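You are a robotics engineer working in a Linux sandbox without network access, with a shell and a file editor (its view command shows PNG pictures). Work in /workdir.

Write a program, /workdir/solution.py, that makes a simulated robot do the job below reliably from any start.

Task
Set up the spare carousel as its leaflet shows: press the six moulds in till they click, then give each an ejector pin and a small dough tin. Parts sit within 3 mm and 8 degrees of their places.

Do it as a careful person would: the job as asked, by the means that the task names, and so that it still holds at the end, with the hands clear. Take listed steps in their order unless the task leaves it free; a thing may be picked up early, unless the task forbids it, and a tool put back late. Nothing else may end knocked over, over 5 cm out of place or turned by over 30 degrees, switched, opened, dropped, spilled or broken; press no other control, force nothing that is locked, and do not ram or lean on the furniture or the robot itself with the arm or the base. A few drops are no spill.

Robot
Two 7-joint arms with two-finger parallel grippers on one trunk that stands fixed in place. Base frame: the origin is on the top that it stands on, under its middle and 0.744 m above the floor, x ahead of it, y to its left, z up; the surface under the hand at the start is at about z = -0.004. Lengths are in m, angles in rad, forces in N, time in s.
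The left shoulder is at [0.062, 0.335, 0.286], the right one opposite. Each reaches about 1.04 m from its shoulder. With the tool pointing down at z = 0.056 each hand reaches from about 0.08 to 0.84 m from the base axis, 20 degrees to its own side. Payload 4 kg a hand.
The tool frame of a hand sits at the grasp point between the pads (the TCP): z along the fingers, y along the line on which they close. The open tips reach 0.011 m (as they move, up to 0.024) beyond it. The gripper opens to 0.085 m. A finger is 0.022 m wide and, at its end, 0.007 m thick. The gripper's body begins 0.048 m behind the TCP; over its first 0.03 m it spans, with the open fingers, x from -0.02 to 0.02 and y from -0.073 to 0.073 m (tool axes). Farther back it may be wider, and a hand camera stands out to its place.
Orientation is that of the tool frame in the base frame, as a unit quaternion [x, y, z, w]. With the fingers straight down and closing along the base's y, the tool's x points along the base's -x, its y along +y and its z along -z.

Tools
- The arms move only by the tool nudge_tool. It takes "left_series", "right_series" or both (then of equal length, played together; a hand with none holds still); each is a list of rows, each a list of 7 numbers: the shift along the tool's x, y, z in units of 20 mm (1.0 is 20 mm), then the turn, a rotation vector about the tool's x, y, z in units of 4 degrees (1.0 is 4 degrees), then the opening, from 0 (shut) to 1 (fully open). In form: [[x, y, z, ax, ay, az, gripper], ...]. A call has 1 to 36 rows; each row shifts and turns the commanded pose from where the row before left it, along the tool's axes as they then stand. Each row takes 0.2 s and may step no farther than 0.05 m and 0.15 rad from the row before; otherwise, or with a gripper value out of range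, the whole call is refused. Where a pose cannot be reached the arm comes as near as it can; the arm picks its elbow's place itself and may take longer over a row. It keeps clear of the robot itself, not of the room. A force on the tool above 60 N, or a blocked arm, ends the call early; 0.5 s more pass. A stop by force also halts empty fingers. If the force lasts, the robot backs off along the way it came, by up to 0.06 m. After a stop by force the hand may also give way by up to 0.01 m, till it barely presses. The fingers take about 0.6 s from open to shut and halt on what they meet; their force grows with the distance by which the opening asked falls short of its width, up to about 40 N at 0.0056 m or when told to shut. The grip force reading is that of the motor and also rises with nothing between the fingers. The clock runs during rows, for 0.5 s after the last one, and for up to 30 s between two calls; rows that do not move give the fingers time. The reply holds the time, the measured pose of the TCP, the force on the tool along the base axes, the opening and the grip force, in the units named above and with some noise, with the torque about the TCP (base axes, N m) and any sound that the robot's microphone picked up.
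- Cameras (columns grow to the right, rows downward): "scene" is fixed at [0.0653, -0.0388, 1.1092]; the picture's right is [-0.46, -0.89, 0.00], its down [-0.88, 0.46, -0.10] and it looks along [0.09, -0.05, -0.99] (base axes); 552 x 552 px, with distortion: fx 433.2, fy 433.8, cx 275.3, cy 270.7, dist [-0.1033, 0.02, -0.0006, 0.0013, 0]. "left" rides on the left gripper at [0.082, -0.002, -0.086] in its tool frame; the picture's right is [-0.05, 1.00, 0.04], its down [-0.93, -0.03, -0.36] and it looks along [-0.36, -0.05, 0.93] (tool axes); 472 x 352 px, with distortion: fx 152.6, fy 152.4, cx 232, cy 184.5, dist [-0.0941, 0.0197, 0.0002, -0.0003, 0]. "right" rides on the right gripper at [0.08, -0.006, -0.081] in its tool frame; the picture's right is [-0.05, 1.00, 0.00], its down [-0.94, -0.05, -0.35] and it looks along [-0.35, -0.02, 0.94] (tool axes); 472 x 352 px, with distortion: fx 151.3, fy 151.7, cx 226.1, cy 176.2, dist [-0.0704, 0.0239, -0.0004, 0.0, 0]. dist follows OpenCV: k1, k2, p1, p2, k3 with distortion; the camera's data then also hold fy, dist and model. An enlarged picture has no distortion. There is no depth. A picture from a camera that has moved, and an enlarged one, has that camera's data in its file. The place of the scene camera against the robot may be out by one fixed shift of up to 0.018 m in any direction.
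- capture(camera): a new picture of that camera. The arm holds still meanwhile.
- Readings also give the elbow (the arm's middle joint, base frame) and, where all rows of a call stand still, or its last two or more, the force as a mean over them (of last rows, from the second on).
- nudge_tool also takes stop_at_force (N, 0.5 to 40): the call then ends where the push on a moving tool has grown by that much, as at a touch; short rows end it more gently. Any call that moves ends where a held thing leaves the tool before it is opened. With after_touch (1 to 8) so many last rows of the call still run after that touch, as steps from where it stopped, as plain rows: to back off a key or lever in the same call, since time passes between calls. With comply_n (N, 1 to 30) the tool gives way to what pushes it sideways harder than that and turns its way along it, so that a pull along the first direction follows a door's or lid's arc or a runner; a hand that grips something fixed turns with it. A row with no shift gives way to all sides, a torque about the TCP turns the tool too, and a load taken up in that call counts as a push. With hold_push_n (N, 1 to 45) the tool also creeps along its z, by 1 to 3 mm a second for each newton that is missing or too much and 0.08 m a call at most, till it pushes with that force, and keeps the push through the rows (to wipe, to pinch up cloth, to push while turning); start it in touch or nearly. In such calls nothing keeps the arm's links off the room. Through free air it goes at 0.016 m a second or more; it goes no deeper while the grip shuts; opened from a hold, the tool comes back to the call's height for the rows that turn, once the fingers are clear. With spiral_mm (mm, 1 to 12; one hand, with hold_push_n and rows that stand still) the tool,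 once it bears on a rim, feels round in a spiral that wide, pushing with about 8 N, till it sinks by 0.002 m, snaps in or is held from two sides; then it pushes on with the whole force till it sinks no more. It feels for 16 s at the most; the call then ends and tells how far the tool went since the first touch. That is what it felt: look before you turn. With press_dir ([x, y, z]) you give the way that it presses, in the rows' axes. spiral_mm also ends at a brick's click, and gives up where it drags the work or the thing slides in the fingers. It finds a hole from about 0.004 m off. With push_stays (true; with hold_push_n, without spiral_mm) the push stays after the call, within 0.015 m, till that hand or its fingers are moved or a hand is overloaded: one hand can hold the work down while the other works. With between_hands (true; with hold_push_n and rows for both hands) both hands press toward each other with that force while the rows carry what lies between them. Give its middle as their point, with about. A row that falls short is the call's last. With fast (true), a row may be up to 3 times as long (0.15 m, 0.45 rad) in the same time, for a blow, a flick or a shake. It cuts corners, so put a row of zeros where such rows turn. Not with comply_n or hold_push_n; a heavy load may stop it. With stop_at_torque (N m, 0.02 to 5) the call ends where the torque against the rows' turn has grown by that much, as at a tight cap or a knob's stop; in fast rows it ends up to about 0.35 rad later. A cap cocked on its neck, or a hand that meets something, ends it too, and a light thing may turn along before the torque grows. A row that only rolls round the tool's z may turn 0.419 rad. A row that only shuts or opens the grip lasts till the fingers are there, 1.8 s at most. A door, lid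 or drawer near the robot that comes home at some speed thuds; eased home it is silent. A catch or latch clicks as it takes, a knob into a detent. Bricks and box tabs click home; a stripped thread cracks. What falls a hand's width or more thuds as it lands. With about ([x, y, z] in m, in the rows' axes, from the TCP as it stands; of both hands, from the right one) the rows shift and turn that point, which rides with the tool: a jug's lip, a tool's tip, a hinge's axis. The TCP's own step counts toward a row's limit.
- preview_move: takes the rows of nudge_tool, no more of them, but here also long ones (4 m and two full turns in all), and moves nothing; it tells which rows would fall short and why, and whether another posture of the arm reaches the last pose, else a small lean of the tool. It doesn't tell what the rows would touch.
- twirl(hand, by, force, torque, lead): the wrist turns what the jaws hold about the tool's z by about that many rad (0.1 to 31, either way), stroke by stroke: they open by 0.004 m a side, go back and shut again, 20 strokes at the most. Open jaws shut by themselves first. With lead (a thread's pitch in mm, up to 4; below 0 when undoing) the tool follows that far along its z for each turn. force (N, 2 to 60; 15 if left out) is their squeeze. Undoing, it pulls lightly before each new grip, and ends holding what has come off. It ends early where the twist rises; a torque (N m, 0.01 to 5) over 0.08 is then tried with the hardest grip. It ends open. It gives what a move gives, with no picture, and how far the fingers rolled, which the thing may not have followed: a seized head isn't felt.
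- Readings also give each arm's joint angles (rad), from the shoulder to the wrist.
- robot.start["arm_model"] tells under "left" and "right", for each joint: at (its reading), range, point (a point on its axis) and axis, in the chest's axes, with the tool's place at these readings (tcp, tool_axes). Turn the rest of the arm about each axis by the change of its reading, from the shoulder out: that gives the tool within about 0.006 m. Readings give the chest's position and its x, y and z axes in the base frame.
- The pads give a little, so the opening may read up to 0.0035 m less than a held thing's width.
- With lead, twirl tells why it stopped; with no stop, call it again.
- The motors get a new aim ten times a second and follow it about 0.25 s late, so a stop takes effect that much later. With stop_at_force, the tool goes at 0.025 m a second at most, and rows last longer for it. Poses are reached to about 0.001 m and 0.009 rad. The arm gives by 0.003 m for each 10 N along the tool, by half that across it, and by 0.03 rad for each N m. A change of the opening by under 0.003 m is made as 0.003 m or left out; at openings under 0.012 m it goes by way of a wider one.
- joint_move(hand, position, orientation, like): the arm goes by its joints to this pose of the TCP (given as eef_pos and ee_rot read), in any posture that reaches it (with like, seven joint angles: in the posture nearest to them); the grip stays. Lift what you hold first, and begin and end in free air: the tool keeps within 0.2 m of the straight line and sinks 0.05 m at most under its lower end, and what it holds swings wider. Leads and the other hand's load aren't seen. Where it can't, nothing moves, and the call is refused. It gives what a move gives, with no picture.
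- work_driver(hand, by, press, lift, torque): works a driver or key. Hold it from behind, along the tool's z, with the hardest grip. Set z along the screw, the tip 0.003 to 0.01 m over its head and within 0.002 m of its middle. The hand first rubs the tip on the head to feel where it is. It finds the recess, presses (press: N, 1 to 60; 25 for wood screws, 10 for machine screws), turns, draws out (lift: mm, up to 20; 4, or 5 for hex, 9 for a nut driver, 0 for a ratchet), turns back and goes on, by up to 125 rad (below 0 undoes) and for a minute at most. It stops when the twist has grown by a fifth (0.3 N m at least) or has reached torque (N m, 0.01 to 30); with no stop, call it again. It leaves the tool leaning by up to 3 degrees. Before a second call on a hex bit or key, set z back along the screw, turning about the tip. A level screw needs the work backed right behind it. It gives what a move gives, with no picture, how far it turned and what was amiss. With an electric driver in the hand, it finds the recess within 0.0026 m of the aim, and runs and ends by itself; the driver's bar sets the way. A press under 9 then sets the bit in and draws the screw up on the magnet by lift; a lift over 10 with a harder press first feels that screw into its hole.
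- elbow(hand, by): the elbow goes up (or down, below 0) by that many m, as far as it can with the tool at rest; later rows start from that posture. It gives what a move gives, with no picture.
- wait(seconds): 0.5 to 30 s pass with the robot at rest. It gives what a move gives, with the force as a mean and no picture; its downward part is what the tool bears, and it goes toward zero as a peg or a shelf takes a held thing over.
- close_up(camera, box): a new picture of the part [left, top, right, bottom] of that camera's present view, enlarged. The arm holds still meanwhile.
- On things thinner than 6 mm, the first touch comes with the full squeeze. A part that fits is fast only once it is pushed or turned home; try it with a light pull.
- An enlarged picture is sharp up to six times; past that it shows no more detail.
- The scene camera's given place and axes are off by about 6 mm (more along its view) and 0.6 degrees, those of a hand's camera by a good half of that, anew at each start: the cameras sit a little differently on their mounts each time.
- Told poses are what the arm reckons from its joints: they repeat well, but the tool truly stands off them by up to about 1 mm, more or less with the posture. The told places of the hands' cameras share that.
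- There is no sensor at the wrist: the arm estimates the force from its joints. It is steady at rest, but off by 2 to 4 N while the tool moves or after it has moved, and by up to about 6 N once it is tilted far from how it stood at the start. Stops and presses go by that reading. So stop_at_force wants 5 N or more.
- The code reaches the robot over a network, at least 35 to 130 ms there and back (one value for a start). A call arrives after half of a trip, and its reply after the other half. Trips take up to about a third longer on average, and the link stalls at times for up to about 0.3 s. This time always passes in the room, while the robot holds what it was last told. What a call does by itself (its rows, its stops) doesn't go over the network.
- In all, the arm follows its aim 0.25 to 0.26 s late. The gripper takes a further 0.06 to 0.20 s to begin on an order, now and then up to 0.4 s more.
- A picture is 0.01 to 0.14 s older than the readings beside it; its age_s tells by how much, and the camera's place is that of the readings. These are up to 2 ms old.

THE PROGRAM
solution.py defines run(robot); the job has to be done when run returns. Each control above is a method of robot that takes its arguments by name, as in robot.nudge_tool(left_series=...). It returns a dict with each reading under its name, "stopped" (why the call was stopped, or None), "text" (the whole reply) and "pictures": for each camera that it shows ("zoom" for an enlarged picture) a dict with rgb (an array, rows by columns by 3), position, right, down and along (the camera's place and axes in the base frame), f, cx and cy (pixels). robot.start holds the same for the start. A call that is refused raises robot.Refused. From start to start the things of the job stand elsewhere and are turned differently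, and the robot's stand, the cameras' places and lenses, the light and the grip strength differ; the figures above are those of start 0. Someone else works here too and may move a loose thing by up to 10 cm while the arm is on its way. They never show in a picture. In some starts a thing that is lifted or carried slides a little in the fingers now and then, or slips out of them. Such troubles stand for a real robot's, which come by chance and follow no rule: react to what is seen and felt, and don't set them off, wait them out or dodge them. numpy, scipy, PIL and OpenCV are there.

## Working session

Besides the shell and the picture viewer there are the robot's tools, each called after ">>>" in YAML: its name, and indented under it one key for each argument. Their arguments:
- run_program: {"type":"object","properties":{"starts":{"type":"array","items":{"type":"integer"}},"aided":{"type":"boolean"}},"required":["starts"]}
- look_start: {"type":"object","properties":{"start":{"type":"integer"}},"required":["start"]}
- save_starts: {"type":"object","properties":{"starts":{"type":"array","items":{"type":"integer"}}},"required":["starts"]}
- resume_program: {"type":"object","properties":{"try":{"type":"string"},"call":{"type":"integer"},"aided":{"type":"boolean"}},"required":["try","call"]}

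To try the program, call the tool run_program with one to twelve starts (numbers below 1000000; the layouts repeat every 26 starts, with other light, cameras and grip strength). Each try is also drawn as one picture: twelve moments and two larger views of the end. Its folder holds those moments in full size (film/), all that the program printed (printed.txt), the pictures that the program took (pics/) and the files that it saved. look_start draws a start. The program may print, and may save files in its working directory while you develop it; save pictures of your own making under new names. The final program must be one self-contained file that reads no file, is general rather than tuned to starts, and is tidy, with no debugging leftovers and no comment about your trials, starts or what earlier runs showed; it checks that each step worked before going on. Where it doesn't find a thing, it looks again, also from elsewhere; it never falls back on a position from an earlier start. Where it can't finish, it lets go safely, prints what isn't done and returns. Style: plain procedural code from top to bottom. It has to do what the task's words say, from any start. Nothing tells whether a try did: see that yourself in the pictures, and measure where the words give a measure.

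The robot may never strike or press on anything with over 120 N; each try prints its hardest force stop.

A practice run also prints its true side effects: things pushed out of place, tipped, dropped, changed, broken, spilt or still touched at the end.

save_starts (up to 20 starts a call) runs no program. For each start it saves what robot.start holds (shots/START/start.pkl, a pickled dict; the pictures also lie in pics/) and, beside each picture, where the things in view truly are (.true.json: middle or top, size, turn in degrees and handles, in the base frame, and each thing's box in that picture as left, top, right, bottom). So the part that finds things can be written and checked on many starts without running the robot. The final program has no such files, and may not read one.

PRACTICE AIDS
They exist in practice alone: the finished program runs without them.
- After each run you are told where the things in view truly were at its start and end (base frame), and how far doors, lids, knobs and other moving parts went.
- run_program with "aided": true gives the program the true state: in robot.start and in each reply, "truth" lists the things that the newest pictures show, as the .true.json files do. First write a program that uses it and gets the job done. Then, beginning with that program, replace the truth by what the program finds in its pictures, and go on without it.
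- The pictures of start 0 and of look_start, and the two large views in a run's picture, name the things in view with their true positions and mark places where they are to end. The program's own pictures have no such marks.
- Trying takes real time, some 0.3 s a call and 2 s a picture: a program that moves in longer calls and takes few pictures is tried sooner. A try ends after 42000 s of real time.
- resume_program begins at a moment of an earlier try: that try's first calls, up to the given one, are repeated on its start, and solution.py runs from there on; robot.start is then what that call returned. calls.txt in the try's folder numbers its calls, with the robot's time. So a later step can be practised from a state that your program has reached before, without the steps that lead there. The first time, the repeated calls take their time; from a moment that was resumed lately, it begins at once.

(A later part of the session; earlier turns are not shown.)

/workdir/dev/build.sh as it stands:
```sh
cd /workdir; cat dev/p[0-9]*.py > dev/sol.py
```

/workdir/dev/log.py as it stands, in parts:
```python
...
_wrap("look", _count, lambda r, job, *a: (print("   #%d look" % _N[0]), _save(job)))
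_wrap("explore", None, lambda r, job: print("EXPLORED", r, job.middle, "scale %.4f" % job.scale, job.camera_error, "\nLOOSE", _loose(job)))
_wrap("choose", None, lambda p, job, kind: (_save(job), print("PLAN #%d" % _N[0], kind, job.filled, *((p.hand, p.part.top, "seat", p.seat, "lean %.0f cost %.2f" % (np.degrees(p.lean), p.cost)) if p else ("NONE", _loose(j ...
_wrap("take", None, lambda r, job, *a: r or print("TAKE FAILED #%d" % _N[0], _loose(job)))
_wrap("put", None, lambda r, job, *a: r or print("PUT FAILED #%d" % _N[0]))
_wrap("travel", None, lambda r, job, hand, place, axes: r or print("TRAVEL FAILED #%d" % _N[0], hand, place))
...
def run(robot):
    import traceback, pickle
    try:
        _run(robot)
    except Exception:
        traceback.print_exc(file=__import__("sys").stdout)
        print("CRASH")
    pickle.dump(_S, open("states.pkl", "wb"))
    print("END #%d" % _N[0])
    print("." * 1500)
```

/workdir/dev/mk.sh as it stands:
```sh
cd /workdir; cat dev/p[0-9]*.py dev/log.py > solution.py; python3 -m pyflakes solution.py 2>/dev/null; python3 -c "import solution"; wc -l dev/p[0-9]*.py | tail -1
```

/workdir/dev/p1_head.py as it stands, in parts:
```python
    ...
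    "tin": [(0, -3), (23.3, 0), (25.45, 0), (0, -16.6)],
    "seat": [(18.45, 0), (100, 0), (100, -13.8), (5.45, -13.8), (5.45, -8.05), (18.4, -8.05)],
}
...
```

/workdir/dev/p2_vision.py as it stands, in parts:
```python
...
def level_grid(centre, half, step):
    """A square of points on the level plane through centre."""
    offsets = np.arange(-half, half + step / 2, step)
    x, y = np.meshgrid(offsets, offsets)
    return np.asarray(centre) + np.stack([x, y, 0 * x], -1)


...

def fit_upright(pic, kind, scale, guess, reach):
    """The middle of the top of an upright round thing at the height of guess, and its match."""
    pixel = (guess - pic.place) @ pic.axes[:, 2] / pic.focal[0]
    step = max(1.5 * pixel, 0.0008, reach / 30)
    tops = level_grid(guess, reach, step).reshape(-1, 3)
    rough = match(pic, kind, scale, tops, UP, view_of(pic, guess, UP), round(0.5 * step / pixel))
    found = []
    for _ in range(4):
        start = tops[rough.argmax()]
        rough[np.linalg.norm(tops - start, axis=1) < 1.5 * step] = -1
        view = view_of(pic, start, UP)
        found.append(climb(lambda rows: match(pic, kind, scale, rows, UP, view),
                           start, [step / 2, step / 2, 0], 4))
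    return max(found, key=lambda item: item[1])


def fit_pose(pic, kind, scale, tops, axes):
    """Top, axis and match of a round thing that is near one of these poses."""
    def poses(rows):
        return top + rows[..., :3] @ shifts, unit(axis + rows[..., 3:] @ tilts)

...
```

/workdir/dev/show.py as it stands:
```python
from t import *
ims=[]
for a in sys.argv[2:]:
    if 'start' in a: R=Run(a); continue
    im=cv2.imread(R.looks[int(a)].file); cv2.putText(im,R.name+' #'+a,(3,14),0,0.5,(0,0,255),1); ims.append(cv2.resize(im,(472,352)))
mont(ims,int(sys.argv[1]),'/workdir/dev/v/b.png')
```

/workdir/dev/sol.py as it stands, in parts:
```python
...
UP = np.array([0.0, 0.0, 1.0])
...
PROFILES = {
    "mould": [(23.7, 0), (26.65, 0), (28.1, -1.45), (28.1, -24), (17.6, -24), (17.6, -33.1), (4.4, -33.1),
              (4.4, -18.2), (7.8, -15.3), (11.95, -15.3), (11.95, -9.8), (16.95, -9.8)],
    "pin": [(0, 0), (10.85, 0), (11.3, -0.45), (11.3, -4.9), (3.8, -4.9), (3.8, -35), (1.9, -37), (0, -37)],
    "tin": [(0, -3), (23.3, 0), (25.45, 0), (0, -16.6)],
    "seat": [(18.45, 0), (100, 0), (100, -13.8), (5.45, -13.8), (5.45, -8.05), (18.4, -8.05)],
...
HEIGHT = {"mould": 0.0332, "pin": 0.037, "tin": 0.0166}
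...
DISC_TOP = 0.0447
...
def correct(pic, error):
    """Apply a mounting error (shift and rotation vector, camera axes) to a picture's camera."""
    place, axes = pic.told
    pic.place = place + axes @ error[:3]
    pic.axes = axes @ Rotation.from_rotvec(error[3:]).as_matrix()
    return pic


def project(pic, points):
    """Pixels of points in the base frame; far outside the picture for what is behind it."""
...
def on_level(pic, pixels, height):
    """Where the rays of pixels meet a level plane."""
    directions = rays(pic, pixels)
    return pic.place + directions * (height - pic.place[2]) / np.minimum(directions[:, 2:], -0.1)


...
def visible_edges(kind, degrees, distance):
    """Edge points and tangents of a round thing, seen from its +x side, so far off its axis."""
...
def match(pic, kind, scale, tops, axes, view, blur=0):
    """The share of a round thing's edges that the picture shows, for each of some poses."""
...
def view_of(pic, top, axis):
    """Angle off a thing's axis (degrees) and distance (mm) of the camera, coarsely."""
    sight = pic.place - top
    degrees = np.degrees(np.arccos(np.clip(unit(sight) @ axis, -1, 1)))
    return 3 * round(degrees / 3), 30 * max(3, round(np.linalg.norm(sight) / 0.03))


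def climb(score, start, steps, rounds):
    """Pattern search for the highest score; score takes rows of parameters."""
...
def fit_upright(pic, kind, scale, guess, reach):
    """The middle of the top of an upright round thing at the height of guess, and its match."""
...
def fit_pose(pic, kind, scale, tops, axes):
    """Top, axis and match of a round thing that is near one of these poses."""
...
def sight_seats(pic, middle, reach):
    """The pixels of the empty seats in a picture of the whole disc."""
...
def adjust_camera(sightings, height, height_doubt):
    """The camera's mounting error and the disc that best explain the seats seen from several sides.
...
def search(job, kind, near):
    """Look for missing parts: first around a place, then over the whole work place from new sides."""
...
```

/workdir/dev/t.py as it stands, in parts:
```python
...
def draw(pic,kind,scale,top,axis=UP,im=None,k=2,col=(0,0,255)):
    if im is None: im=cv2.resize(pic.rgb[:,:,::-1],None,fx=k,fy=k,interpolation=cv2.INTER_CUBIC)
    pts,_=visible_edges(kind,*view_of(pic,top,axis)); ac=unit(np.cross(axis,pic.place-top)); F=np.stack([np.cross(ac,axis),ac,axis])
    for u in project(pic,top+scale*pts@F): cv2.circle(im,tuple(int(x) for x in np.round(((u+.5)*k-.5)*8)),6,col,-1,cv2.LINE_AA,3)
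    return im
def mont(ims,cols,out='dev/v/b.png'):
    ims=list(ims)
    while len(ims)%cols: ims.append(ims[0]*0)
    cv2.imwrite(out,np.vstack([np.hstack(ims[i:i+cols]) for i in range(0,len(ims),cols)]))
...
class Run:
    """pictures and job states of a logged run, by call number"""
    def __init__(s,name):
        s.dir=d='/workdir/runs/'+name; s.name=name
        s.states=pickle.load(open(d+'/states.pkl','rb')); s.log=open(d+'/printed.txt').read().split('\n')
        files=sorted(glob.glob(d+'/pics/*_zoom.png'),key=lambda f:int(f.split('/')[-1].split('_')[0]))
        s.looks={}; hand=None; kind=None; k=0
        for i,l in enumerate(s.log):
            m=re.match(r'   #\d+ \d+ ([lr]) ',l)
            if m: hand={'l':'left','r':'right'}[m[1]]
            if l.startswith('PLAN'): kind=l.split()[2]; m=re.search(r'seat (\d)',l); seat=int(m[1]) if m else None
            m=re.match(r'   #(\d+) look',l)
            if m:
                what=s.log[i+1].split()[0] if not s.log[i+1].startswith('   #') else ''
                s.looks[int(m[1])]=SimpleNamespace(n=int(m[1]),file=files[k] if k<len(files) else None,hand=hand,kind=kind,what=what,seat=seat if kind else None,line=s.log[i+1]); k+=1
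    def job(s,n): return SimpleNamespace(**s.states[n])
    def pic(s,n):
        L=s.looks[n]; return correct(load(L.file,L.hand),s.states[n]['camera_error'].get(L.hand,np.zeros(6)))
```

View /workdir/dev/v/b.png

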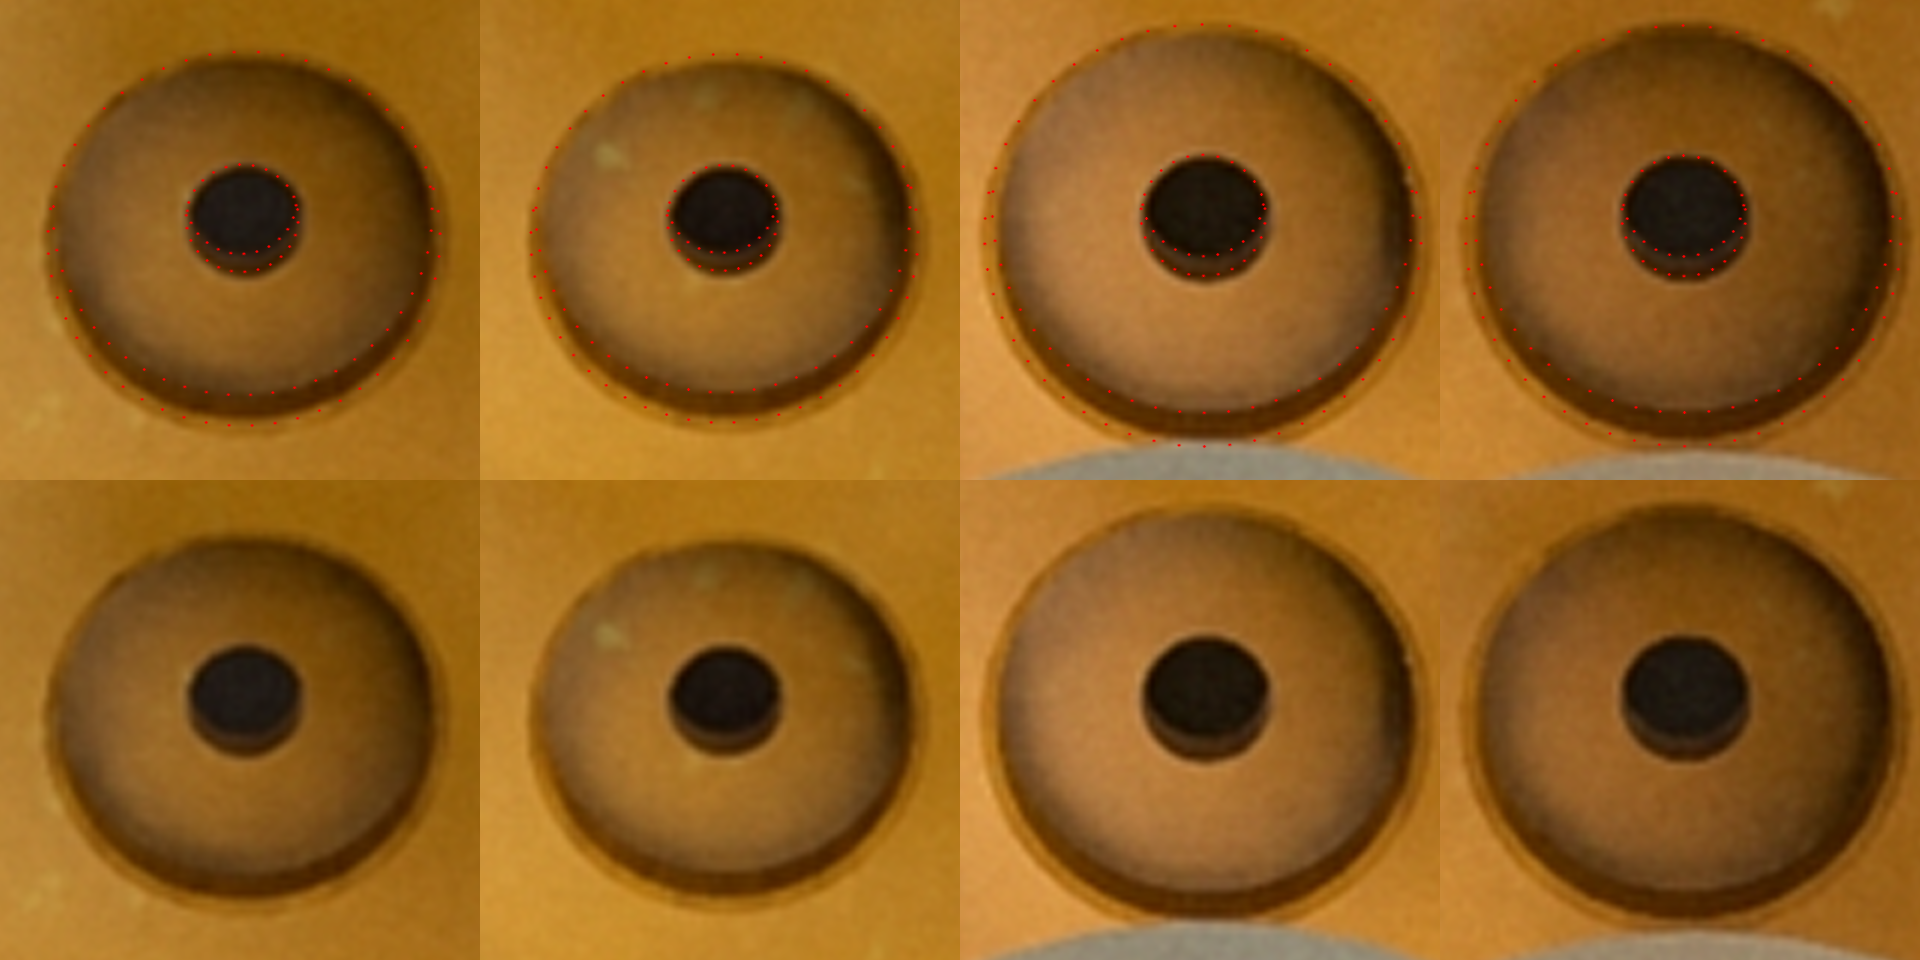

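```bash
cd /workdir; cat > dev/pf2.py <<'E'
from t import *
Rs=[Run(n) for n in ['009_start0','009_start20','009_start3']]
L=[]
for R in Rs:
    for n,l in R.looks.items():
        if l.what=='AIM': job=R.job(n); L.append((R.pic(n),job.seats[l.seat],job.scale))
fn=lambda v:[(v[4],0),(100,0),(100,v[3]),(v[0],v[3]),(v[0],v[1]),(v[2],v[1]),(v[2],v[2]-v[4])]
v=np.array([5.6,-9.2,17.9,-15,19.2]); kind='seat'
S.PROFILES[kind]=fn(v); visible_edges.cache_clear()
tops=[fit_upright(p,kind,sc,g,0.004)[0] for p,g,sc in L]
def tot(v):
    S.PROFILES[kind]=fn(v); visible_edges.cache_clear()
    return sum(climb(lambda r:match(p,kind,sc,r,UP,view_of(p,t,UP)),t,[.0001,.0001,0],2)[1] for (p,_,sc),t in zip(L,tops))/len(L)
for it,st in enumerate((.2,.1,.05)):
    for i in range(len(v)):
        c=[v+np.eye(len(v))[i]*d*st*(2 if i in (1,3) else 1) for d in range(-2,3)]; v=c[int(np.argmax([tot(x) for x in c]))]
    print(v,tot(v))
    tops=[fit_upright(p,kind,sc,g,0.004)[0] for p,g,sc in L]
for R in Rs:
    last=R.job(max(R.states))
    for hand in last.camera_error:
        ns=[n for n,l in R.looks.items() if l.kind is None and l.hand==hand][-5:]
        sg=[]
        for n in ns:
            p=correct(R.pic(n),np.zeros(6)); sg.append((p,sight_seats(p,last.middle,0.02)))
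        e,m,t,sc=adjust_camera(sg,last.middle[2],0.0001)
        print(R.name,hand,[len(x[1]) for x in sg],(e-last.camera_error[hand])*1000,(m-last.middle)*1000,'%.4f %.4f'%(sc,last.scale))
        out=[]
        for n,l in R.looks.items():
            if l.what=='AGAIN' and l.hand==hand and len(out)<6:
                p=correct(R.pic(n),e); h=m[2]+(HEIGHT['mould']-DISC_TOP)*sc
                g=on_level(p,np.array(p.rgb.shape[1::-1])/2,h)[0]
                top,sh=fit_upright(p,'mould',sc,g,0.015); t2,a2,s2=fit_pose(p,'mould',sc,top,UP); out.append((t2-top)[2]*1000)
        print('   dz',np.round(out,2))
E
cd dev; time python3 pf2.py
```

```text
[  5.6  -8.4  18.1 -15.   18.8] 0.6994126830775292
[  5.6  -8.   18.1 -14.6  18.6] 0.71437968129463
[  5.6   -7.8   18.15 -14.4   18.5 ] 0.725966596249845
009_start0 right [6, 6, 6, 6, 6] [-0.043  -0.0094  0.1067  0.0097  0.1514 -0.2269] [ 0.0162 -0.0007  0.0002] 1.0048 1.0052
   dz []
009_start0 left [6, 6, 6, 6, 6] [-0.004   0.1001 -0.189   0.1862  0.0073 -0.2489] [ 0.403   1.0227 -0.0011] 1.0054 1.0052
   dz [2.1  2.02 2.05 1.99 1.69 2.  ]
009_start20 right [6, 6, 6, 6, 6] [ 0.0558  0.0287  0.1333  0.2168 -0.1484  0.0962] [-0.0071 -0.0007  0.0003] 1.1012 1.1017
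   dz []
009_start20 left [6, 6, 6, 6, 6] [ 0.0164  0.0659 -0.1091  0.082  -0.086   0.206 ] [-1.4768  0.1127 -0.0012] 1.1004 1.1017
   dz [1.3  1.53 1.72 1.76 1.71 1.75]
009_start3 right [6, 6, 6, 6, 6] [-0.0385 -0.0589 -0.0325 -0.2009  0.0624  0.1278] [ 0.0103 -0.0024  0.0006] 1.0941 1.0942
   dz [2.07 2.29 2.14 2.35 2.07 2.12]
real	0m25.542s
user	0m24.722s
sys	0m0.833s
```

```bash
cd /workdir/dev; python3 - <<'E'
s=open('pf2.py').read()
s=s.replace("v=np.array([5.6,-9.2,17.9,-15,19.2])","v=np.array([5.6,-9.4,17.9,-16,19.3])").replace("for i in range(len(v)):","for i in (0,1,3):")
s+='''
ims=[]
for (p,g,sc),top in list(zip(L,tops))[::3]:
    u=project(p,top); k=6; sl=np.s_[max(0,int(u[1]*k)-240):max(0,int(u[1]*k)-240)+480,int(u[0]*k)-240:int(u[0]*k)+240]
    ims.append(draw(p,'seat',sc,top,UP,k=k)[sl])
mont(ims,4,'/workdir/dev/v/b.png')
'''
open('pf2.py','w').write(s)
E
python3 pf2.py
```

```text
[  5.6  -8.6  17.9 -15.2  19.3] 0.6654142052161498
[  5.6  -8.6  17.9 -15.4  19.3] 0.6656239228281775
[  5.6  -8.7  17.9 -15.4  19.3] 0.6657003956692524
009_start0 right [6, 6, 6, 6, 6] [ 0.0386 -0.5639  1.5357 -0.0791 -0.0956 -0.0402] [-0.0382  0.0335  0.0005] 1.0044 1.0052
   dz []
009_start0 left [6, 6, 6, 6, 6] [-0.0428 -0.2961  1.0034  0.4293  0.2374 -0.1721] [ 0.3463  0.9743 -0.0009] 1.0056 1.0052
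   dz [0.86 0.77 0.84 0.94 0.42 0.78]
009_start20 right [6, 6, 6, 6, 6] [ 0.0624 -0.5665  1.5797  0.5413 -0.0343 -0.2534] [-0.0383  0.0242  0.0005] 1.1016 1.1017
   dz []
009_start20 left [6, 6, 6, 6, 6] [-0.0213 -0.6401  1.3836 -0.0244 -0.1239  0.1272] [-1.5082  0.1735 -0.001 ] 1.1005 1.1017
   dz [-0.42  0.03  0.01  0.    0.    0.03]
009_start3 right [6, 6, 6, 6, 6] [ 0.039  -0.8854  1.6644 -0.2325 -0.0537 -0.2412] [-0.0134  0.0846  0.0008] 1.0930 1.0942
   dz [0.   0.51 0.42 0.68 0.43 0.34]
```

View /workdir/dev/v/b.png

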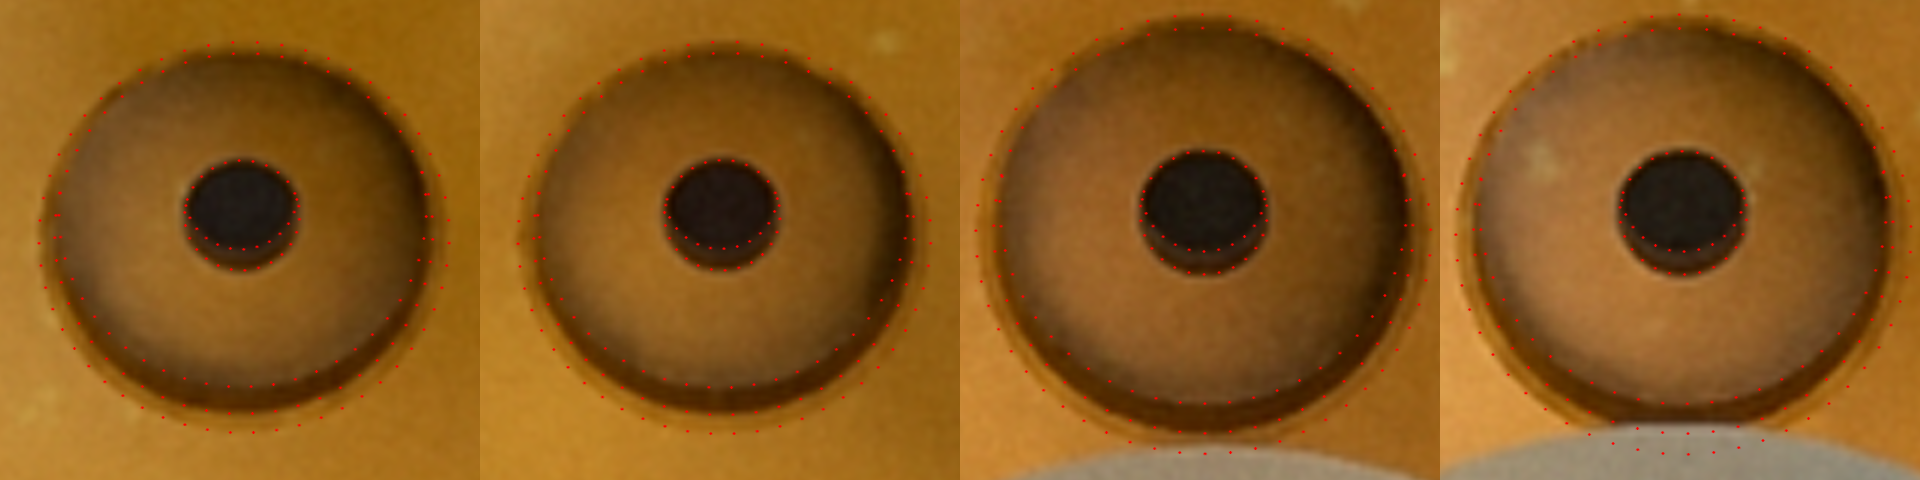

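```bash
cd /workdir; cat > dev/ed.py <<'E'
def sub(f,a,b):
    f='/workdir/dev/'+f
    s=open(f).read(); assert s.count(a)==1,(f,a,s.count(a)); open(f,'w').write(s.replace(a,b))
def redef(f,name,text):
    """replace a whole top-level function"""
    import re
    f='/workdir/dev/'+f; s=open(f).read()
    m=re.search(r'^def %s\(.*?(?=\n\n\n|\n*\Z)'%name,s,re.S|re.M); assert m,name
    open(f,'w').write(s[:m.start()]+text.strip('\n')+s[m.end():] if text.strip() else s[:m.start()].rstrip('\n')+s[m.end():])
E
cd dev; python3 - <<'E'
from ed import *
sub('p1_head.py','''[(18.45, 0), (100, 0), (100, -13.8), (5.45, -13.8), (5.45, -8.05), (18.4, -8.05)]''','''[(19.25, 0), (100, 0), (100, -15.5), (5.6, -15.5), (5.6, -8.8), (17.85, -8.8), (17.85, -1.5)]''')
redef('p2_vision.py','fit_upright','''
def fit_upright(pic, kind, scale, guess, reach):
    """The middle of the top of an upright round thing at the height of guess, and its match."""
    def score(rows):
        nearer = rows[:, 3:].clip(-0.025, 0.025)
        return match(pic, kind, scale, rows[:, :3] + nearer * (pic.place - rows[:, :3]), UP, view)

    pixel = (guess - pic.place) @ pic.axes[:, 2] / pic.focal[0]
    step = max(1.5 * pixel, 0.0008, reach / 30)
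    tops = level_grid(guess, reach, step).reshape(-1, 3)
    rough = match(pic, kind, scale, tops, UP, view_of(pic, guess, UP), round(0.5 * step / pixel))
    found = []
    for _ in range(4):
        start = tops[rough.argmax()]
        rough[np.linalg.norm(tops - start, axis=1) < 1.5 * step] = -1
        view = view_of(pic, start, UP)
        found.append(climb(score, [*start, 0], [step / 2, step / 2, 0, 0.008], 4))
    best, share = max(found, key=lambda item: item[1])
    return best[:3], share
''')
sub('log.py','print("." * 1500)','print(" " * 2000)')
E
sh mk.sh
```

```text
 1072 total
```

>>> run_program:
  starts: [0,3,20]

```text
start 0: the program ran to its end; ended at 713 s after 471 calls; force stops 0; side effects: none; picture: runs/010_start0/film.png
truly, at the start (base frame, m): steel ejector pin middle [0.072, 0.091, 0.014], turned -92.0 degrees; small dough tin middle [0.188, -0.467, 0.008], turned 22.0 degrees; steel ejector pin middle [0.472, -0.16, 0.014], turned 128.0 degrees; small dough tin middle [0.191, -0.54, 0.008], turned 1.0 degrees; steel ejector pin middle [0.049, -0.109, 0.014], turned 3.0 degrees; small dough tin middle [0.26, -0.472, 0.008], turned 121.0 degrees; steel ejector pin middle [0.147, -0.095, 0.014], turned -144.0 degrees; small dough tin middle [0.233, -0.594, 0.008], turned 75.0 degrees; steel ejector pin middle [0.253, -0.011, 0.014], turned 170.0 degrees; small dough tin middle [0.37, -0.502, 0.008], turned -14.0 degrees; steel ejector pin middle [0.507, 0.152, 0.014], turned 154.0 degrees; small dough tin middle [0.305, -0.591, 0.008], turned -2.0 degrees; small nylon mould middle [0.166, -0.224, 0.012], turned 70.0 degrees; small nylon mould middle [0.191, 0.045, 0.012], turned 6.0 degrees; small nylon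 mould middle [0.364, -0.012, 0.012], turned -133.0 degrees; small nylon mould middle [0.451, 0.102, 0.012], turned -175.0 degrees
truly, at the end (base frame, m): steel ejector pin middle [0.391, -0.212, 0.038], turned 171.0 degrees; small dough tin middle [0.188, -0.467, 0.008], turned 22.0 degrees; steel ejector pin middle [0.327, -0.159, 0.038], turned 95.0 degrees; small dough tin middle [0.191, -0.54, 0.008], turned 1.0 degrees; steel ejector pin middle [0.049, -0.109, 0.014], turned 3.0 degrees; small dough tin middle [0.26, -0.472, 0.008], turned 121.0 degrees; steel ejector pin middle [0.299, -0.322, 0.038], turned -133.0 degrees; small dough tin middle [0.233, -0.594, 0.008], turned 75.0 degrees; steel ejector pin middle [0.253, -0.011, 0.014], turned 170.0 degrees; small dough tin middle [0.37, -0.502, 0.008], turned -14.0 degrees; steel ejector pin middle [0.377, -0.293, 0.038], turned 127.0 degrees; small dough tin middle [0.305, -0.591, 0.008], turned -2.0 degrees; small nylon mould middle [0.377, -0.294, 0.05], turned 40.0 degrees; small nylon mould middle [0.391, -0.212, 0.05], turned 16.0 degrees; small nylon mould middle [0.25, -0.188, 0.05], turned -154.0 degrees; small nylon mould middle [0.299, -0.322, 0.05], turned 145.0 degrees
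  0.31 -0.04  1.75  0.03  1.08  0.43] -> [0.3787 0.0736 0.2292] F[-1.6, 0.5, 0.4] op 38.4/0 q3 -0.05 
   #470 709 l jm [0.4119 0.4123 0.3038] q [-0.24  0.14 -0.02  1.72  0.01  1.28  0.21] -> [0.4118 0.4129 0.3038] F[-0.5, 0.1, 0.0] op 38.4/0 q3 0.02 
   #471 713 l jm [0.187  0.6019 0.37  ] q [-1.13 -0.03 -0.    1.69 -0.    1.48 -0.  ] -> [0.1869 0.6018 0.3697] F[-0.8, 0.4, 1.0] op 38.4/0 q3 0.25 
Not done: 2 of the six seats lack their pin.
Not done: 6 of the six seats lack their tin.
END #471

start 3: the program ran to its end; ended at 1159 s after 709 calls; force stops 0; side effects: none; picture: runs/010_start3/film.png
truly, at the start (base frame, m): steel ejector pin middle [0.079, -0.593, 0.018], turned -45.0 degrees; small dough tin middle [0.25, -0.851, 0.011], turned -152.0 degrees; steel ejector pin middle [0.543, -0.546, 0.018], turned 131.0 degrees; small dough tin middle [0.219, -0.942, 0.011], turned -99.0 degrees; steel ejector pin middle [0.163, -0.637, 0.018], turned 167.0 degrees; small dough tin middle [0.362, -0.908, 0.011], turned 37.0 degrees; steel ejector pin middle [0.146, -0.405, 0.018], turned 76.0 degrees; small dough tin middle [0.305, -0.954, 0.011], turned 176.0 degrees; steel ejector pin middle [0.17, -0.698, 0.018], turned -24.0 degrees; small dough tin middle [0.45, -0.934, 0.011], turned 70.0 degrees; steel ejector pin middle [0.547, -0.691, 0.018], turned -77.0 degrees; small dough tin middle [0.367, -1.028, 0.011], turned -50.0 degrees; small nylon mould middle [0.245, -0.416, 0.016], turned -77.0 degrees; small nylon mould middle [0.249, -0.311, 0.016], turned 97.0 degrees; small nylon mould middle [0.382, -0.414, 0.016], turned -84.0 degrees; small nylon mould middle [0.357, -0.315, 0.016], turned -99.0 degrees
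truly, at the end (base frame, m): steel ejector pin middle [0.471, -0.607, 0.044], turned 19.0 degrees; small dough tin middle [0.25, -0.851, 0.011], turned -152.0 degrees; steel ejector pin middle [0.48, -0.697, 0.044], turned -114.0 degrees; small dough tin middle [0.219, -0.942, 0.011], turned -99.0 degrees; steel ejector pin middle [0.408, -0.751, 0.044], turned 177.0 degrees; small dough tin middle [0.362, -0.908, 0.011], turned 37.0 degrees; steel ejector pin middle [0.144, -0.42, 0.007], turned 54.0 degrees; small dough tin middle [0.305, -0.954, 0.011], turned 176.0 degrees; steel ejector pin middle [0.316, -0.624, 0.044], turned 7.0 degrees; small dough tin middle [0.45, -0.934, 0.011], turned 70.0 degrees; steel ejector pin middle [0.388, -0.571, 0.044], turned 54.0 degrees; small dough tin middle [0.367, -1.028, 0.011], turned -50.0 degrees; small nylon mould middle [0.389, -0.571, 0.057], turned -95.0 degrees; small nylon mould middle [0.481, -0.697, 0.057], turned 50.0 degrees; small nylon mould middle [0.471, -0.608, 0.057], turned -104.0 degrees; small nylon mould middle [0.408, -0.75, 0.057], turned -144.0 degrees
 #708 1157 r nudge n3 d[-25.5  -0.3   7.4] g39.9  -> [ 0.1403 -0.4581  0.1519] F[1.4, 0.5, -0.4] op 40.5/0 q3 0.00 
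TAKE FAILED #708 mould  | pin  | tin 448,-931(0.69) 360,-906(0.53) 365,-1026(0.58) 303,-952(0.58) 248,-850(0.64) 218,-940(0.68)
   #709 1159 r jm [ 0.0863 -0.6289  0.37  ] q [-1.48 -0.03 -0.    1.69 -0.    1.48 -0.  ] -> [ 0.0862 -0.6285  0.3702] F[2.4, 0.4, -0.7] op 40.5/0 q3 0.26 
Not done: 1 of the six seats lack their pin.
Not done: 6 of the six seats lack their tin.
END #709

start 20: the program ran to its end; ended at 1246 s after 811 calls; force stops 0; side effects: none; picture: runs/010_start20/film.png
truly, at the start (base frame, m): steel ejector pin middle [0.091, -0.058, 0.016], turned 122.0 degrees; small dough tin middle [0.24, -0.266, 0.008], turned 48.0 degrees; steel ejector pin middle [0.129, 0.162, 0.016], turned -173.0 degrees; small dough tin middle [0.25, -0.368, 0.008], turned -159.0 degrees; steel ejector pin middle [0.172, -0.11, 0.016], turned -21.0 degrees; small dough tin middle [0.334, -0.282, 0.008], turned -146.0 degrees; steel ejector pin middle [0.581, 0.233, 0.016], turned -173.0 degrees; small dough tin middle [0.317, -0.353, 0.008], turned 6.0 degrees; steel ejector pin middle [0.224, 0.082, 0.016], turned -19.0 degrees; small dough tin middle [0.401, -0.268, 0.008], turned 53.0 degrees; steel ejector pin middle [0.082, 0.146, 0.016], turned 74.0 degrees; small dough tin middle [0.427, -0.333, 0.008], turned 31.0 degrees; small nylon mould middle [0.138, 0.077, 0.014], turned -57.0 degrees; small nylon mould middle [0.298, 0.31, 0.014], turned 179.0 degrees; small nylon mould middle [0.34, 0.191, 0.014], turned -143.0 degrees; small nylon mould middle [0.374, 0.294, 0.014], turned -109.0 degrees
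truly, at the end (base frame, m): steel ejector pin middle [0.243, -0.084, 0.041], turned 157.0 degrees; small dough tin middle [0.312, -0.143, 0.071], turned 58.0 degrees; steel ejector pin middle [0.413, -0.022, 0.041], turned -161.0 degrees; small dough tin middle [0.4, -0.111, 0.072], turned -124.0 degrees; small dough tin middle [0.304, -0.082, 0.06], turned -2.0 degrees; small dough tin middle [0.344, 0.037, 0.071], turned 67.0 degrees; steel ejector pin middle [0.312, -0.143, 0.041], turned -57.0 degrees; small dough tin middle [0.259, 0.005, 0.071], turned 73.0 degrees; steel ejector pin middle [0.344, 0.037, 0.041], turned 95.0 degrees; small dough tin middle [0.414, -0.022, 0.071], turned 101.0 degrees; small nylon mould middle [0.242, -0.084, 0.054], turned -56.0 degrees; small nylon mould middle [0.413, -0.022, 0.054], turned 142.0 degrees; small nylon mould middle [0.312, -0.143, 0.054], turned -172.0 degrees; small nylon mould middle [0.397, -0.112, 0.054], turned -149.0 degrees; small nylon mould middle [0.344, 0.036, 0.054], turned -147.0 degrees; small nylon mould middle [0.258, 0.006, 0.054], turned 121.0 degrees
 op 85.3/0 q3 0.03 
   #806 look
   #807 look
   #808 1240 r jm [ 0.3289 -0.5987  0.37  ] q [-0.79  0.16  0.    1.48 -0.    1.5  -1.57] -> [ 0.329  -0.599   0.3696] F[1.0, -0.7, -1.3] op 85.3/0 q3 0.05 
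   #809 look
   #810 look
PLAN #810 tin [3, 3, 3, 2, 3, 3] NONE mould  | pin  | tin 
   #811 1246 r jm [ 0.0863 -0.6289  0.37  ] q [-1.48 -0.03 -0.    1.69 -0.    1.48 -0.  ] -> [ 0.0866 -0.629   0.3699] F[1.6, -2.1, -0.7] op 85.3/0 q3 0.04 
Not done: 1 of the six seats lack their tin.
END #811
```

```bash
cd /workdir; cat > dev/ev.py <<'E'
"""events of logged runs: python3 dev/ev.py 010 [start]"""
import sys,glob,re
for d in sorted(glob.glob('/workdir/runs/%s_start%s'%(sys.argv[1],sys.argv[2] if len(sys.argv)>2 else '*')),key=lambda d:int(d.split('start')[1])):
    print('==',d.split('/')[-1]); plan=''; last=None; rep=0
    for l in open(d+'/printed.txt').read().split('\n'):
        out=None
        if l.startswith('PLAN'):
            plan=re.sub(r'\[\d, .*?\] ','',l)[5:]; plan=re.sub(r'(\.\d\d\d)\d','\\1',plan)
            if 'NONE' in l: out=l[:200]
        elif l.startswith('   #'):
            m=re.search(r"q3 \S+ (\[.*)",l)
            if m and not re.fullmatch(r"\[('heard: snap'|'stopped in row.{0,5}force'|, )*\]",m[1]): out=l.split()[0]+' '+' '.join(l.split()[2:4])+' '+m[1][:170]
        elif l.startswith(('TAKE FAILED','PUT FAILED')): out=' '.join(l.split()[:3])+'  <- '+plan
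        elif l.startswith('  AGAIN GONE'): out='gone'
        elif l.strip() and not l.startswith(('  AGAIN','AIM','SEATED','EXPLORED','LOOSE','  .')): out=l[:150]
        if out: print('  ',out)
E
python3 dev/ev.py 010 | awk 'NR<=60' ; grep -A1 '^LOOSE' runs/010_start0/printed.txt | head -1
```

```text
== 010_start0
   #106 r nudge ['stopped in row 26 ..force']
   #107 r nudge ['stopped in row 3 (..force']
   gone
   TAKE FAILED #281  <- #276 pin left [ 0.253 -0.011  0.032] seat 2 lean 0 cost 0.40
   gone
   TAKE FAILED #322  <- #318 pin left [ 0.472 -0.160  0.032] seat 3 lean 0 cost 0.40
   SEARCH #322 pin [ 0.4719 -0.1612 -0.0047]
   gone
   TAKE FAILED #377  <- #370 pin left [ 0.048 -0.108  0.032] seat 3 lean 0 cost 0.81
   SEARCH #377 pin [ 0.0488 -0.108  -0.0047]
   gone
   TAKE FAILED #384  <- #380 pin left [ 0.049 -0.108  0.032] seat 3 lean 0 cost 0.41
   SEARCH #384 pin [ 0.0494 -0.1093 -0.0047]
   gone
   TAKE FAILED #391  <- #387 pin left [ 0.049 -0.108  0.032] seat 3 lean 0 cost 0.41
   SEARCH #391 pin [ 0.049  -0.1082 -0.0047]
   gone
   TAKE FAILED #398  <- #394 pin left [ 0.048 -0.108  0.032] seat 3 lean 0 cost 0.41
   SEARCH #398 pin [ 0.0488 -0.1095 -0.0047]
   gone
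   TAKE FAILED #405  <- #401 pin left [ 0.049  -0.108  0.032] seat 2 lean 0 cost 0.41
   SEARCH #405 pin [ 0.0494 -0.1084 -0.0047]
   gone
   TAKE FAILED #412  <- #408 pin left [ 0.048 -0.108  0.032] seat 3 lean 0 cost 0.41
   SEARCH #412 pin [ 0.0491 -0.109  -0.0047]
   gone
   TAKE FAILED #419  <- #415 pin left [ 0.049 -0.108  0.032] seat 3 lean 0 cost 0.41
   SEARCH #419 pin [ 0.0484 -0.1087 -0.0047]
   gone
   TAKE FAILED #426  <- #422 pin left [ 0.049 -0.108  0.032] seat 3 lean 0 cost 0.41
   SEARCH #426 pin [ 0.0494 -0.1083 -0.0047]
   gone
   TAKE FAILED #433  <- #429 pin left [ 0.049  -0.108  0.032] seat 3 lean 0 cost 0.41
   SEARCH #433 pin [ 0.0482 -0.1082 -0.0047]
   gone
   TAKE FAILED #440  <- #436 pin left [ 0.049 -0.108  0.032] seat 3 lean 0 cost 0.41
   SEARCH #440 pin [ 0.0491 -0.109  -0.0047]
   gone
   TAKE FAILED #447  <- #443 pin left [ 0.049 -0.108  0.032] seat 3 lean 0 cost 0.41
   SEARCH #447 pin [ 0.0483 -0.1093 -0.0047]
   gone
   TAKE FAILED #454  <- #450 pin left [ 0.049 -0.108  0.032] seat 2 lean 0 cost 0.41
   SEARCH #454 pin [ 0.0488 -0.1094 -0.0047]
   gone
   TAKE FAILED #461  <- #457 pin left [ 0.049  -0.108  0.032] seat 3 lean 0 cost 0.41
   SEARCH #461 pin [ 0.0486 -0.1094 -0.0047]
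   gone
   TAKE FAILED #468  <- #464 pin left [ 0.048 -0.108  0.032] seat 3 lean 0 cost 0.41
   Not done: 2 of the six seats lack their pin.
   Not done: 6 of the six seats lack their tin.
   END #471
== 010_start3
   #71 r nudge ['stopped in row 23 ..force']
   #72 r nudge ['stopped in row 3 (..force']
   #328 r nudge ['stopped in row 7 (right hand): the held thing left the tool; the commanded pose is now the measured one']
   TAKE FAILED #328  <- #318 pin right [ 0.146 -0.404  0.038] seat 3 lean -32 cost 1.48
   SEARCH #328 pin [ 0.1538 -0.409  -0.0021]
   gone
   TAKE FAILED #356  <- #352 pin right [ 0.136 -0.452  0.038] seat 3 lean -22 cost 0.94
LOOSE mould 191,45(0.52) 451,100(0.58) 471,-18(0.58) 365,-12(0.61) 593,40(0.63) 165,-223(0.51) | pin 72,90(0.62) 465,314(0.41) 48,-108(0.68) 507,150(0.57) 253,-11(0.77) 148,-95(0.61) 472,-160(0.75) | tin 369,-503(0.65) 232,-594(0.63) 304,-591(0.68) 259,-473(0.71) 189,-541(0.68) 174,-483(0.41)
```

```bash
cd /workdir; python3 dev/ev.py 010 20 | grep -v '^   gone' | cut -c1-200| head -40; for s in 0 3 20; do grep -E '^(AIM|SEATED)' runs/010_start$s/printed.txt | sed -E 's/([0-9]\.[0-9][0-9])[0-9]+/\1/g; s/ +/ /g' | sed -n '11,14p;23,40p'; done; sed -n '/^PLAN #318/,/#330/p' runs/010_start3/printed.txt | cut -c1-150
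```

```text
== 010_start20
   #98 r nudge ['stopped in row 24 ..force']
   #99 r nudge ['stopped in row 3 (..force']
   #252 l jm ['heard: thud', 'stopped (left hand): the held thing left the tool; the commanded pose is now the measured one']
   TRAVEL FAILED #252 left [ 0.4222 -0.0298  0.1779]
   PUT FAILED #252  <- #240 mould left [0.297 0.31   0.032 ] seat 0 lean -12 cost 0.19
   SEARCH #252 mould [ 0.3909  0.216  -0.0047]
   TAKE FAILED #283  <- #279 pin left [0.223 0.081 0.036] seat 4 lean 0 cost 0.10
   SEARCH #283 pin [ 0.2232  0.0822 -0.0047]
   #417 r jm ['stopped (right hand): the held thing left the tool; the commanded pose is now the measured one']
   TRAVEL FAILED #417 right [ 0.252  -0.0048  0.1951]
   PUT FAILED #417  <- #406 tin right [ 0.334 -0.281  0.018] seat 2 lean 0 cost 0.00
   SEARCH #417 tin [ 0.2765 -0.0326 -0.0047]
   SEARCH #487 tin [ 0.4036 -0.0303 -0.0047]
   SEARCH #555 tin [ 0.253  -0.0047 -0.0047]
   SEARCH #622 tin [ 0.336   0.0274 -0.0047]
   SEARCH #687 tin [ 0.408  -0.1053 -0.0047]
   SEARCH #756 tin [ 0.305  -0.1317 -0.0047]
   PLAN #810 tin [3, 3, 3, 2, 3, 3] NONE mould  | pin  | tin 
   Not done: 1 of the six seats lack their tin.
   END #811
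AIM held exp [0.40 0. 7.05] got [0.22 0.16 6.90] axis [ 0.00 0.00 -1. ] [ 0.00 0.00 -1. ] share 0.61 target [-0.94 -1.23 -0.00 ] 0.66
SEATED mould [0. 1.55 0. ] 0.68 [0. 1.55 0. ] [0. 0. 1.] 0.68
AIM held exp [-0.27 -0. 15.53] got [-1.10 0.10 16.34] axis [ 0.00 -0.00 -1. ] [ 0.02 0.00 -0.99] share 0.56 target [-0.92 -0.97 0.00] 0.65
SEATED pin [0.65 1.25 0. ] 0.61 [ 0.59 1.35 -0.69] [ 0.01 -0.03 0.99] 0.65
AIM held exp [-1.26 -0. 5.76] got [-0.77 -0.31 4.93] axis [-0.20 -0.00 -0.97] [-0.21 -0.00 -0.97] share 0.61 target [-0.61 -0.05 0.13] 0.75
SEATED mould [-0.5 0.15 0. ] 0.66 [-0.20 -0.09 0.71] [-0.00 0.00 1. ] 0.67
AIM held exp [ 0.15 -0. 15.12] got [ 0.08 0.29 14.97] axis [ 0.00 -0.00 -1. ] [ 0.01 0.00 -0.99] share 0.64 target [-0.12 0.22 -0.00] 0.67
SEATED pin [0.05 0.45 0. ] 0.64 [0.34 0.09 1.42] [-0.00 -0.01 0.99] 0.65
AIM held exp [-0.48 0. 5.59] got [-0.23 0.81 5.95 ] axis [-0.00 -0.00 -1. ] [-0.00 0.00 -1. ] share 0.62 target [-1.08 1.26 0.00] 0.69
SEATED mould [-1.65 -0.55 0. ] 0.66 [-1.83 -0.39 -0.66] [-0.00 0.00 1. ] 0.66
AIM held exp [-0.55 -0. 14.20] got [-0.47 0.23 14.00] axis [-0.00 0.00 -1. ] [ 0.01 0.01 -0.99] share 0.60 target [-0.23 -0.19 0.00] 0.68
SEATED pin [ 0.4 -0.3 0. ] 0.61 [0.81 0.11 1.82] [-0.02 0.02 0.99] 0.61
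AIM held exp [-0.28 0. 14.88] got [-0.98 0.46 15.39] axis [-0.20 0.00 -0.97] [-0.18 0.00 -0.98] share 0.61 target [-0.15 0.19 0.03] 0.63
SEATED pin [ 0.55 -0.45 0. ] 0.54 [1.17 0.50 2.04] [0.00 0.00 1. ] 0.54
AIM held exp [ 0.13 -0. 14.31] got [-4.96 -0.07 21.52] axis [ 0.00 -0.00 -1. ] [ 0.06 0.01 -0.99 ] share 0.56 target [-0.34 0.10 -0.00] 0.58
SEATED tin [0.65 0.35 0. ] 0.84 [-0.10 -0.40 -3.41] [-0.00 0.00 1. ] 0.84
AIM held exp [-0.30 0. 14.91] got [-8.33 -1.06 23.48] axis [ 0.00 0.00 -1. ] [-0.02 -0.10 -0.99] share 0.58 target [-0.17 0.50 0.00] 0.55
SEATED tin [1.1 0.1 0. ] 0.84 [ 0.67 -0.95 -3.58] [0.00 0.00 0.99] 0.85
AIM held exp [ 0.03 -0. 13.71] got [-3.08 0.66 16.84] axis [-0.00 -0.00 -1. ] [-0.00 -0.00 -1. ] share 0.74 target [-0.35 0.43 0.00] 0.56
SEATED tin [0.25 0.55 0. ] 0.83 [-0.29 -0.41 -3.50] [0.00 0.00 1. ] 0.84
AIM held exp [-0.48 -0. 14.51 ] got [-13.21 -1.78 28.55 ] axis [-0.20 -0.00 -0.97 ] [-0.19 -0.01 -0.98] share 0.52 target [-0.65 -0.04 0.13] 0.58
SEATED tin [2.9 0.3 0. ] 0.52 [4.34 1.49 2.14] [-0.00 0.01 0.99] 0.54
AIM held exp [ 0.65 0. 14.30] got [-4.39 0.16 19.46] axis [-0.00 -0.00 -1. ] [-0.03 -0.03 -0.99] share 0.53 target [-1.30 1.38 0.00] 0.52
SEATED tin [-1.15 -0.75 0. ] 0.77 [-1.90 0.50 -4.41] [ 0.00 -0.01 0.99] 0.78
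PLAN #318 pin [2, 2, 2, 1, 2, 2] right [ 0.1463 -0.4042  0.0384] seat 3 lean -32 cost 1.48
   #319 468 r nudge n2 d[0. 0. 0.] g39.9  -> [ 0.379  -0.5635  0.1783] F[0.9, 0.6, -1.3] op 39.9/0 q3 0.01 
   #320 470 r jm [ 0.1914 -0.4302  0.1419] q [-0.59  0.4   0.    2.19  0.04  1.1   0.04] -> [ 0.1908 -0.4302  0.1419] F[2.0, 1.0, 0.7] op 39.9/0 q3 -0
   #321 look
  AGAIN d [-0.9424  0.507   0.5907] 0.63
   #322 472 r nudge n6 d[-16.5   0.3  55.4] g39.9  -> [ 0.1534 -0.409   0.1037] F[-0.2, 1.5, -0.8] op 39.9/0 q3 -0.01 
   #323 473 r nudge n5 d[ 9.2 -0.1 15.5] g39.9 {'stop_at_force': 6} -> [ 0.1534 -0.4088  0.0854] F[0.9, 1.6, 1.5] op 39.9/0 q3 -0.00 
   #324 look
  AGAIN d [ 0.211  -0.2552 -0.1332] 0.55
   #325 474 r nudge n2 d[ 8.9 -0.2 14.2] g39.9  -> [ 0.1532 -0.4084  0.0695] F[1.1, 0.4, -0.7] op 39.9/0 q3 0.01 
   #326 476 r nudge n5 d[10.2 -0.  15.8] g39.9 {'stop_at_force': 6} -> [ 0.1534 -0.4085  0.0498] F[1.3, 0.8, -0.2] op 39.9/0 q3 0.01 
   #327 478 r nudge n2 d[0. 0. 0.] g16.9  -> [ 0.1533 -0.4083  0.0499] F[1.4, 1.2, 0.1] op 24.3/43 q3 0.00 
   #328 479 r nudge n11 d[-53.2   0.1 -85.7] g16.9  -> [ 0.1538 -0.409   0.1054] F[0.4, 1.8, -1.5] op 17.1/0 q3 0.00 ['stopped in row 7 (right hand): 
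TAKE FAILED #328 mould  | pin  | tin 367,-1025(0.51) 305,-951(0.55) 362,-906(0.57) 250,-850(0.58) 449,-931(0.61) 219,-940(0.77)
SEARCH #328 pin [ 0.1538 -0.409  -0.0021]
   #329 481 r jm [ 0.2665 -0.5041  0.25  ] q [-0.7  -0.02 -0.    2.08 -0.    1.08 -0.  ] -> [ 0.267  -0.5042  0.2507] F[1.2, 0.8, -0.7] op 17.1/0 q3 0
   #330 483 r nudge n2 d[0. 0. 0.] g85.0  -> [ 0.2668 -0.504   0.2496] F[0.8, 0.7, -0.3] op 85.2/0 q3 0.06 
```

```bash
cd /workdir/dev; python3 show.py 4 010_start0 280 321 376 383 390 010_start3 355 $(grep -E '^   #3[23][0-9] look' ../runs/010_start3/printed.txt | sed -E 's/ *#([0-9]+).*/\1/' | head -4 | tr '\n' ' ') 010_start20 806 809
```

```text
(no output)
```

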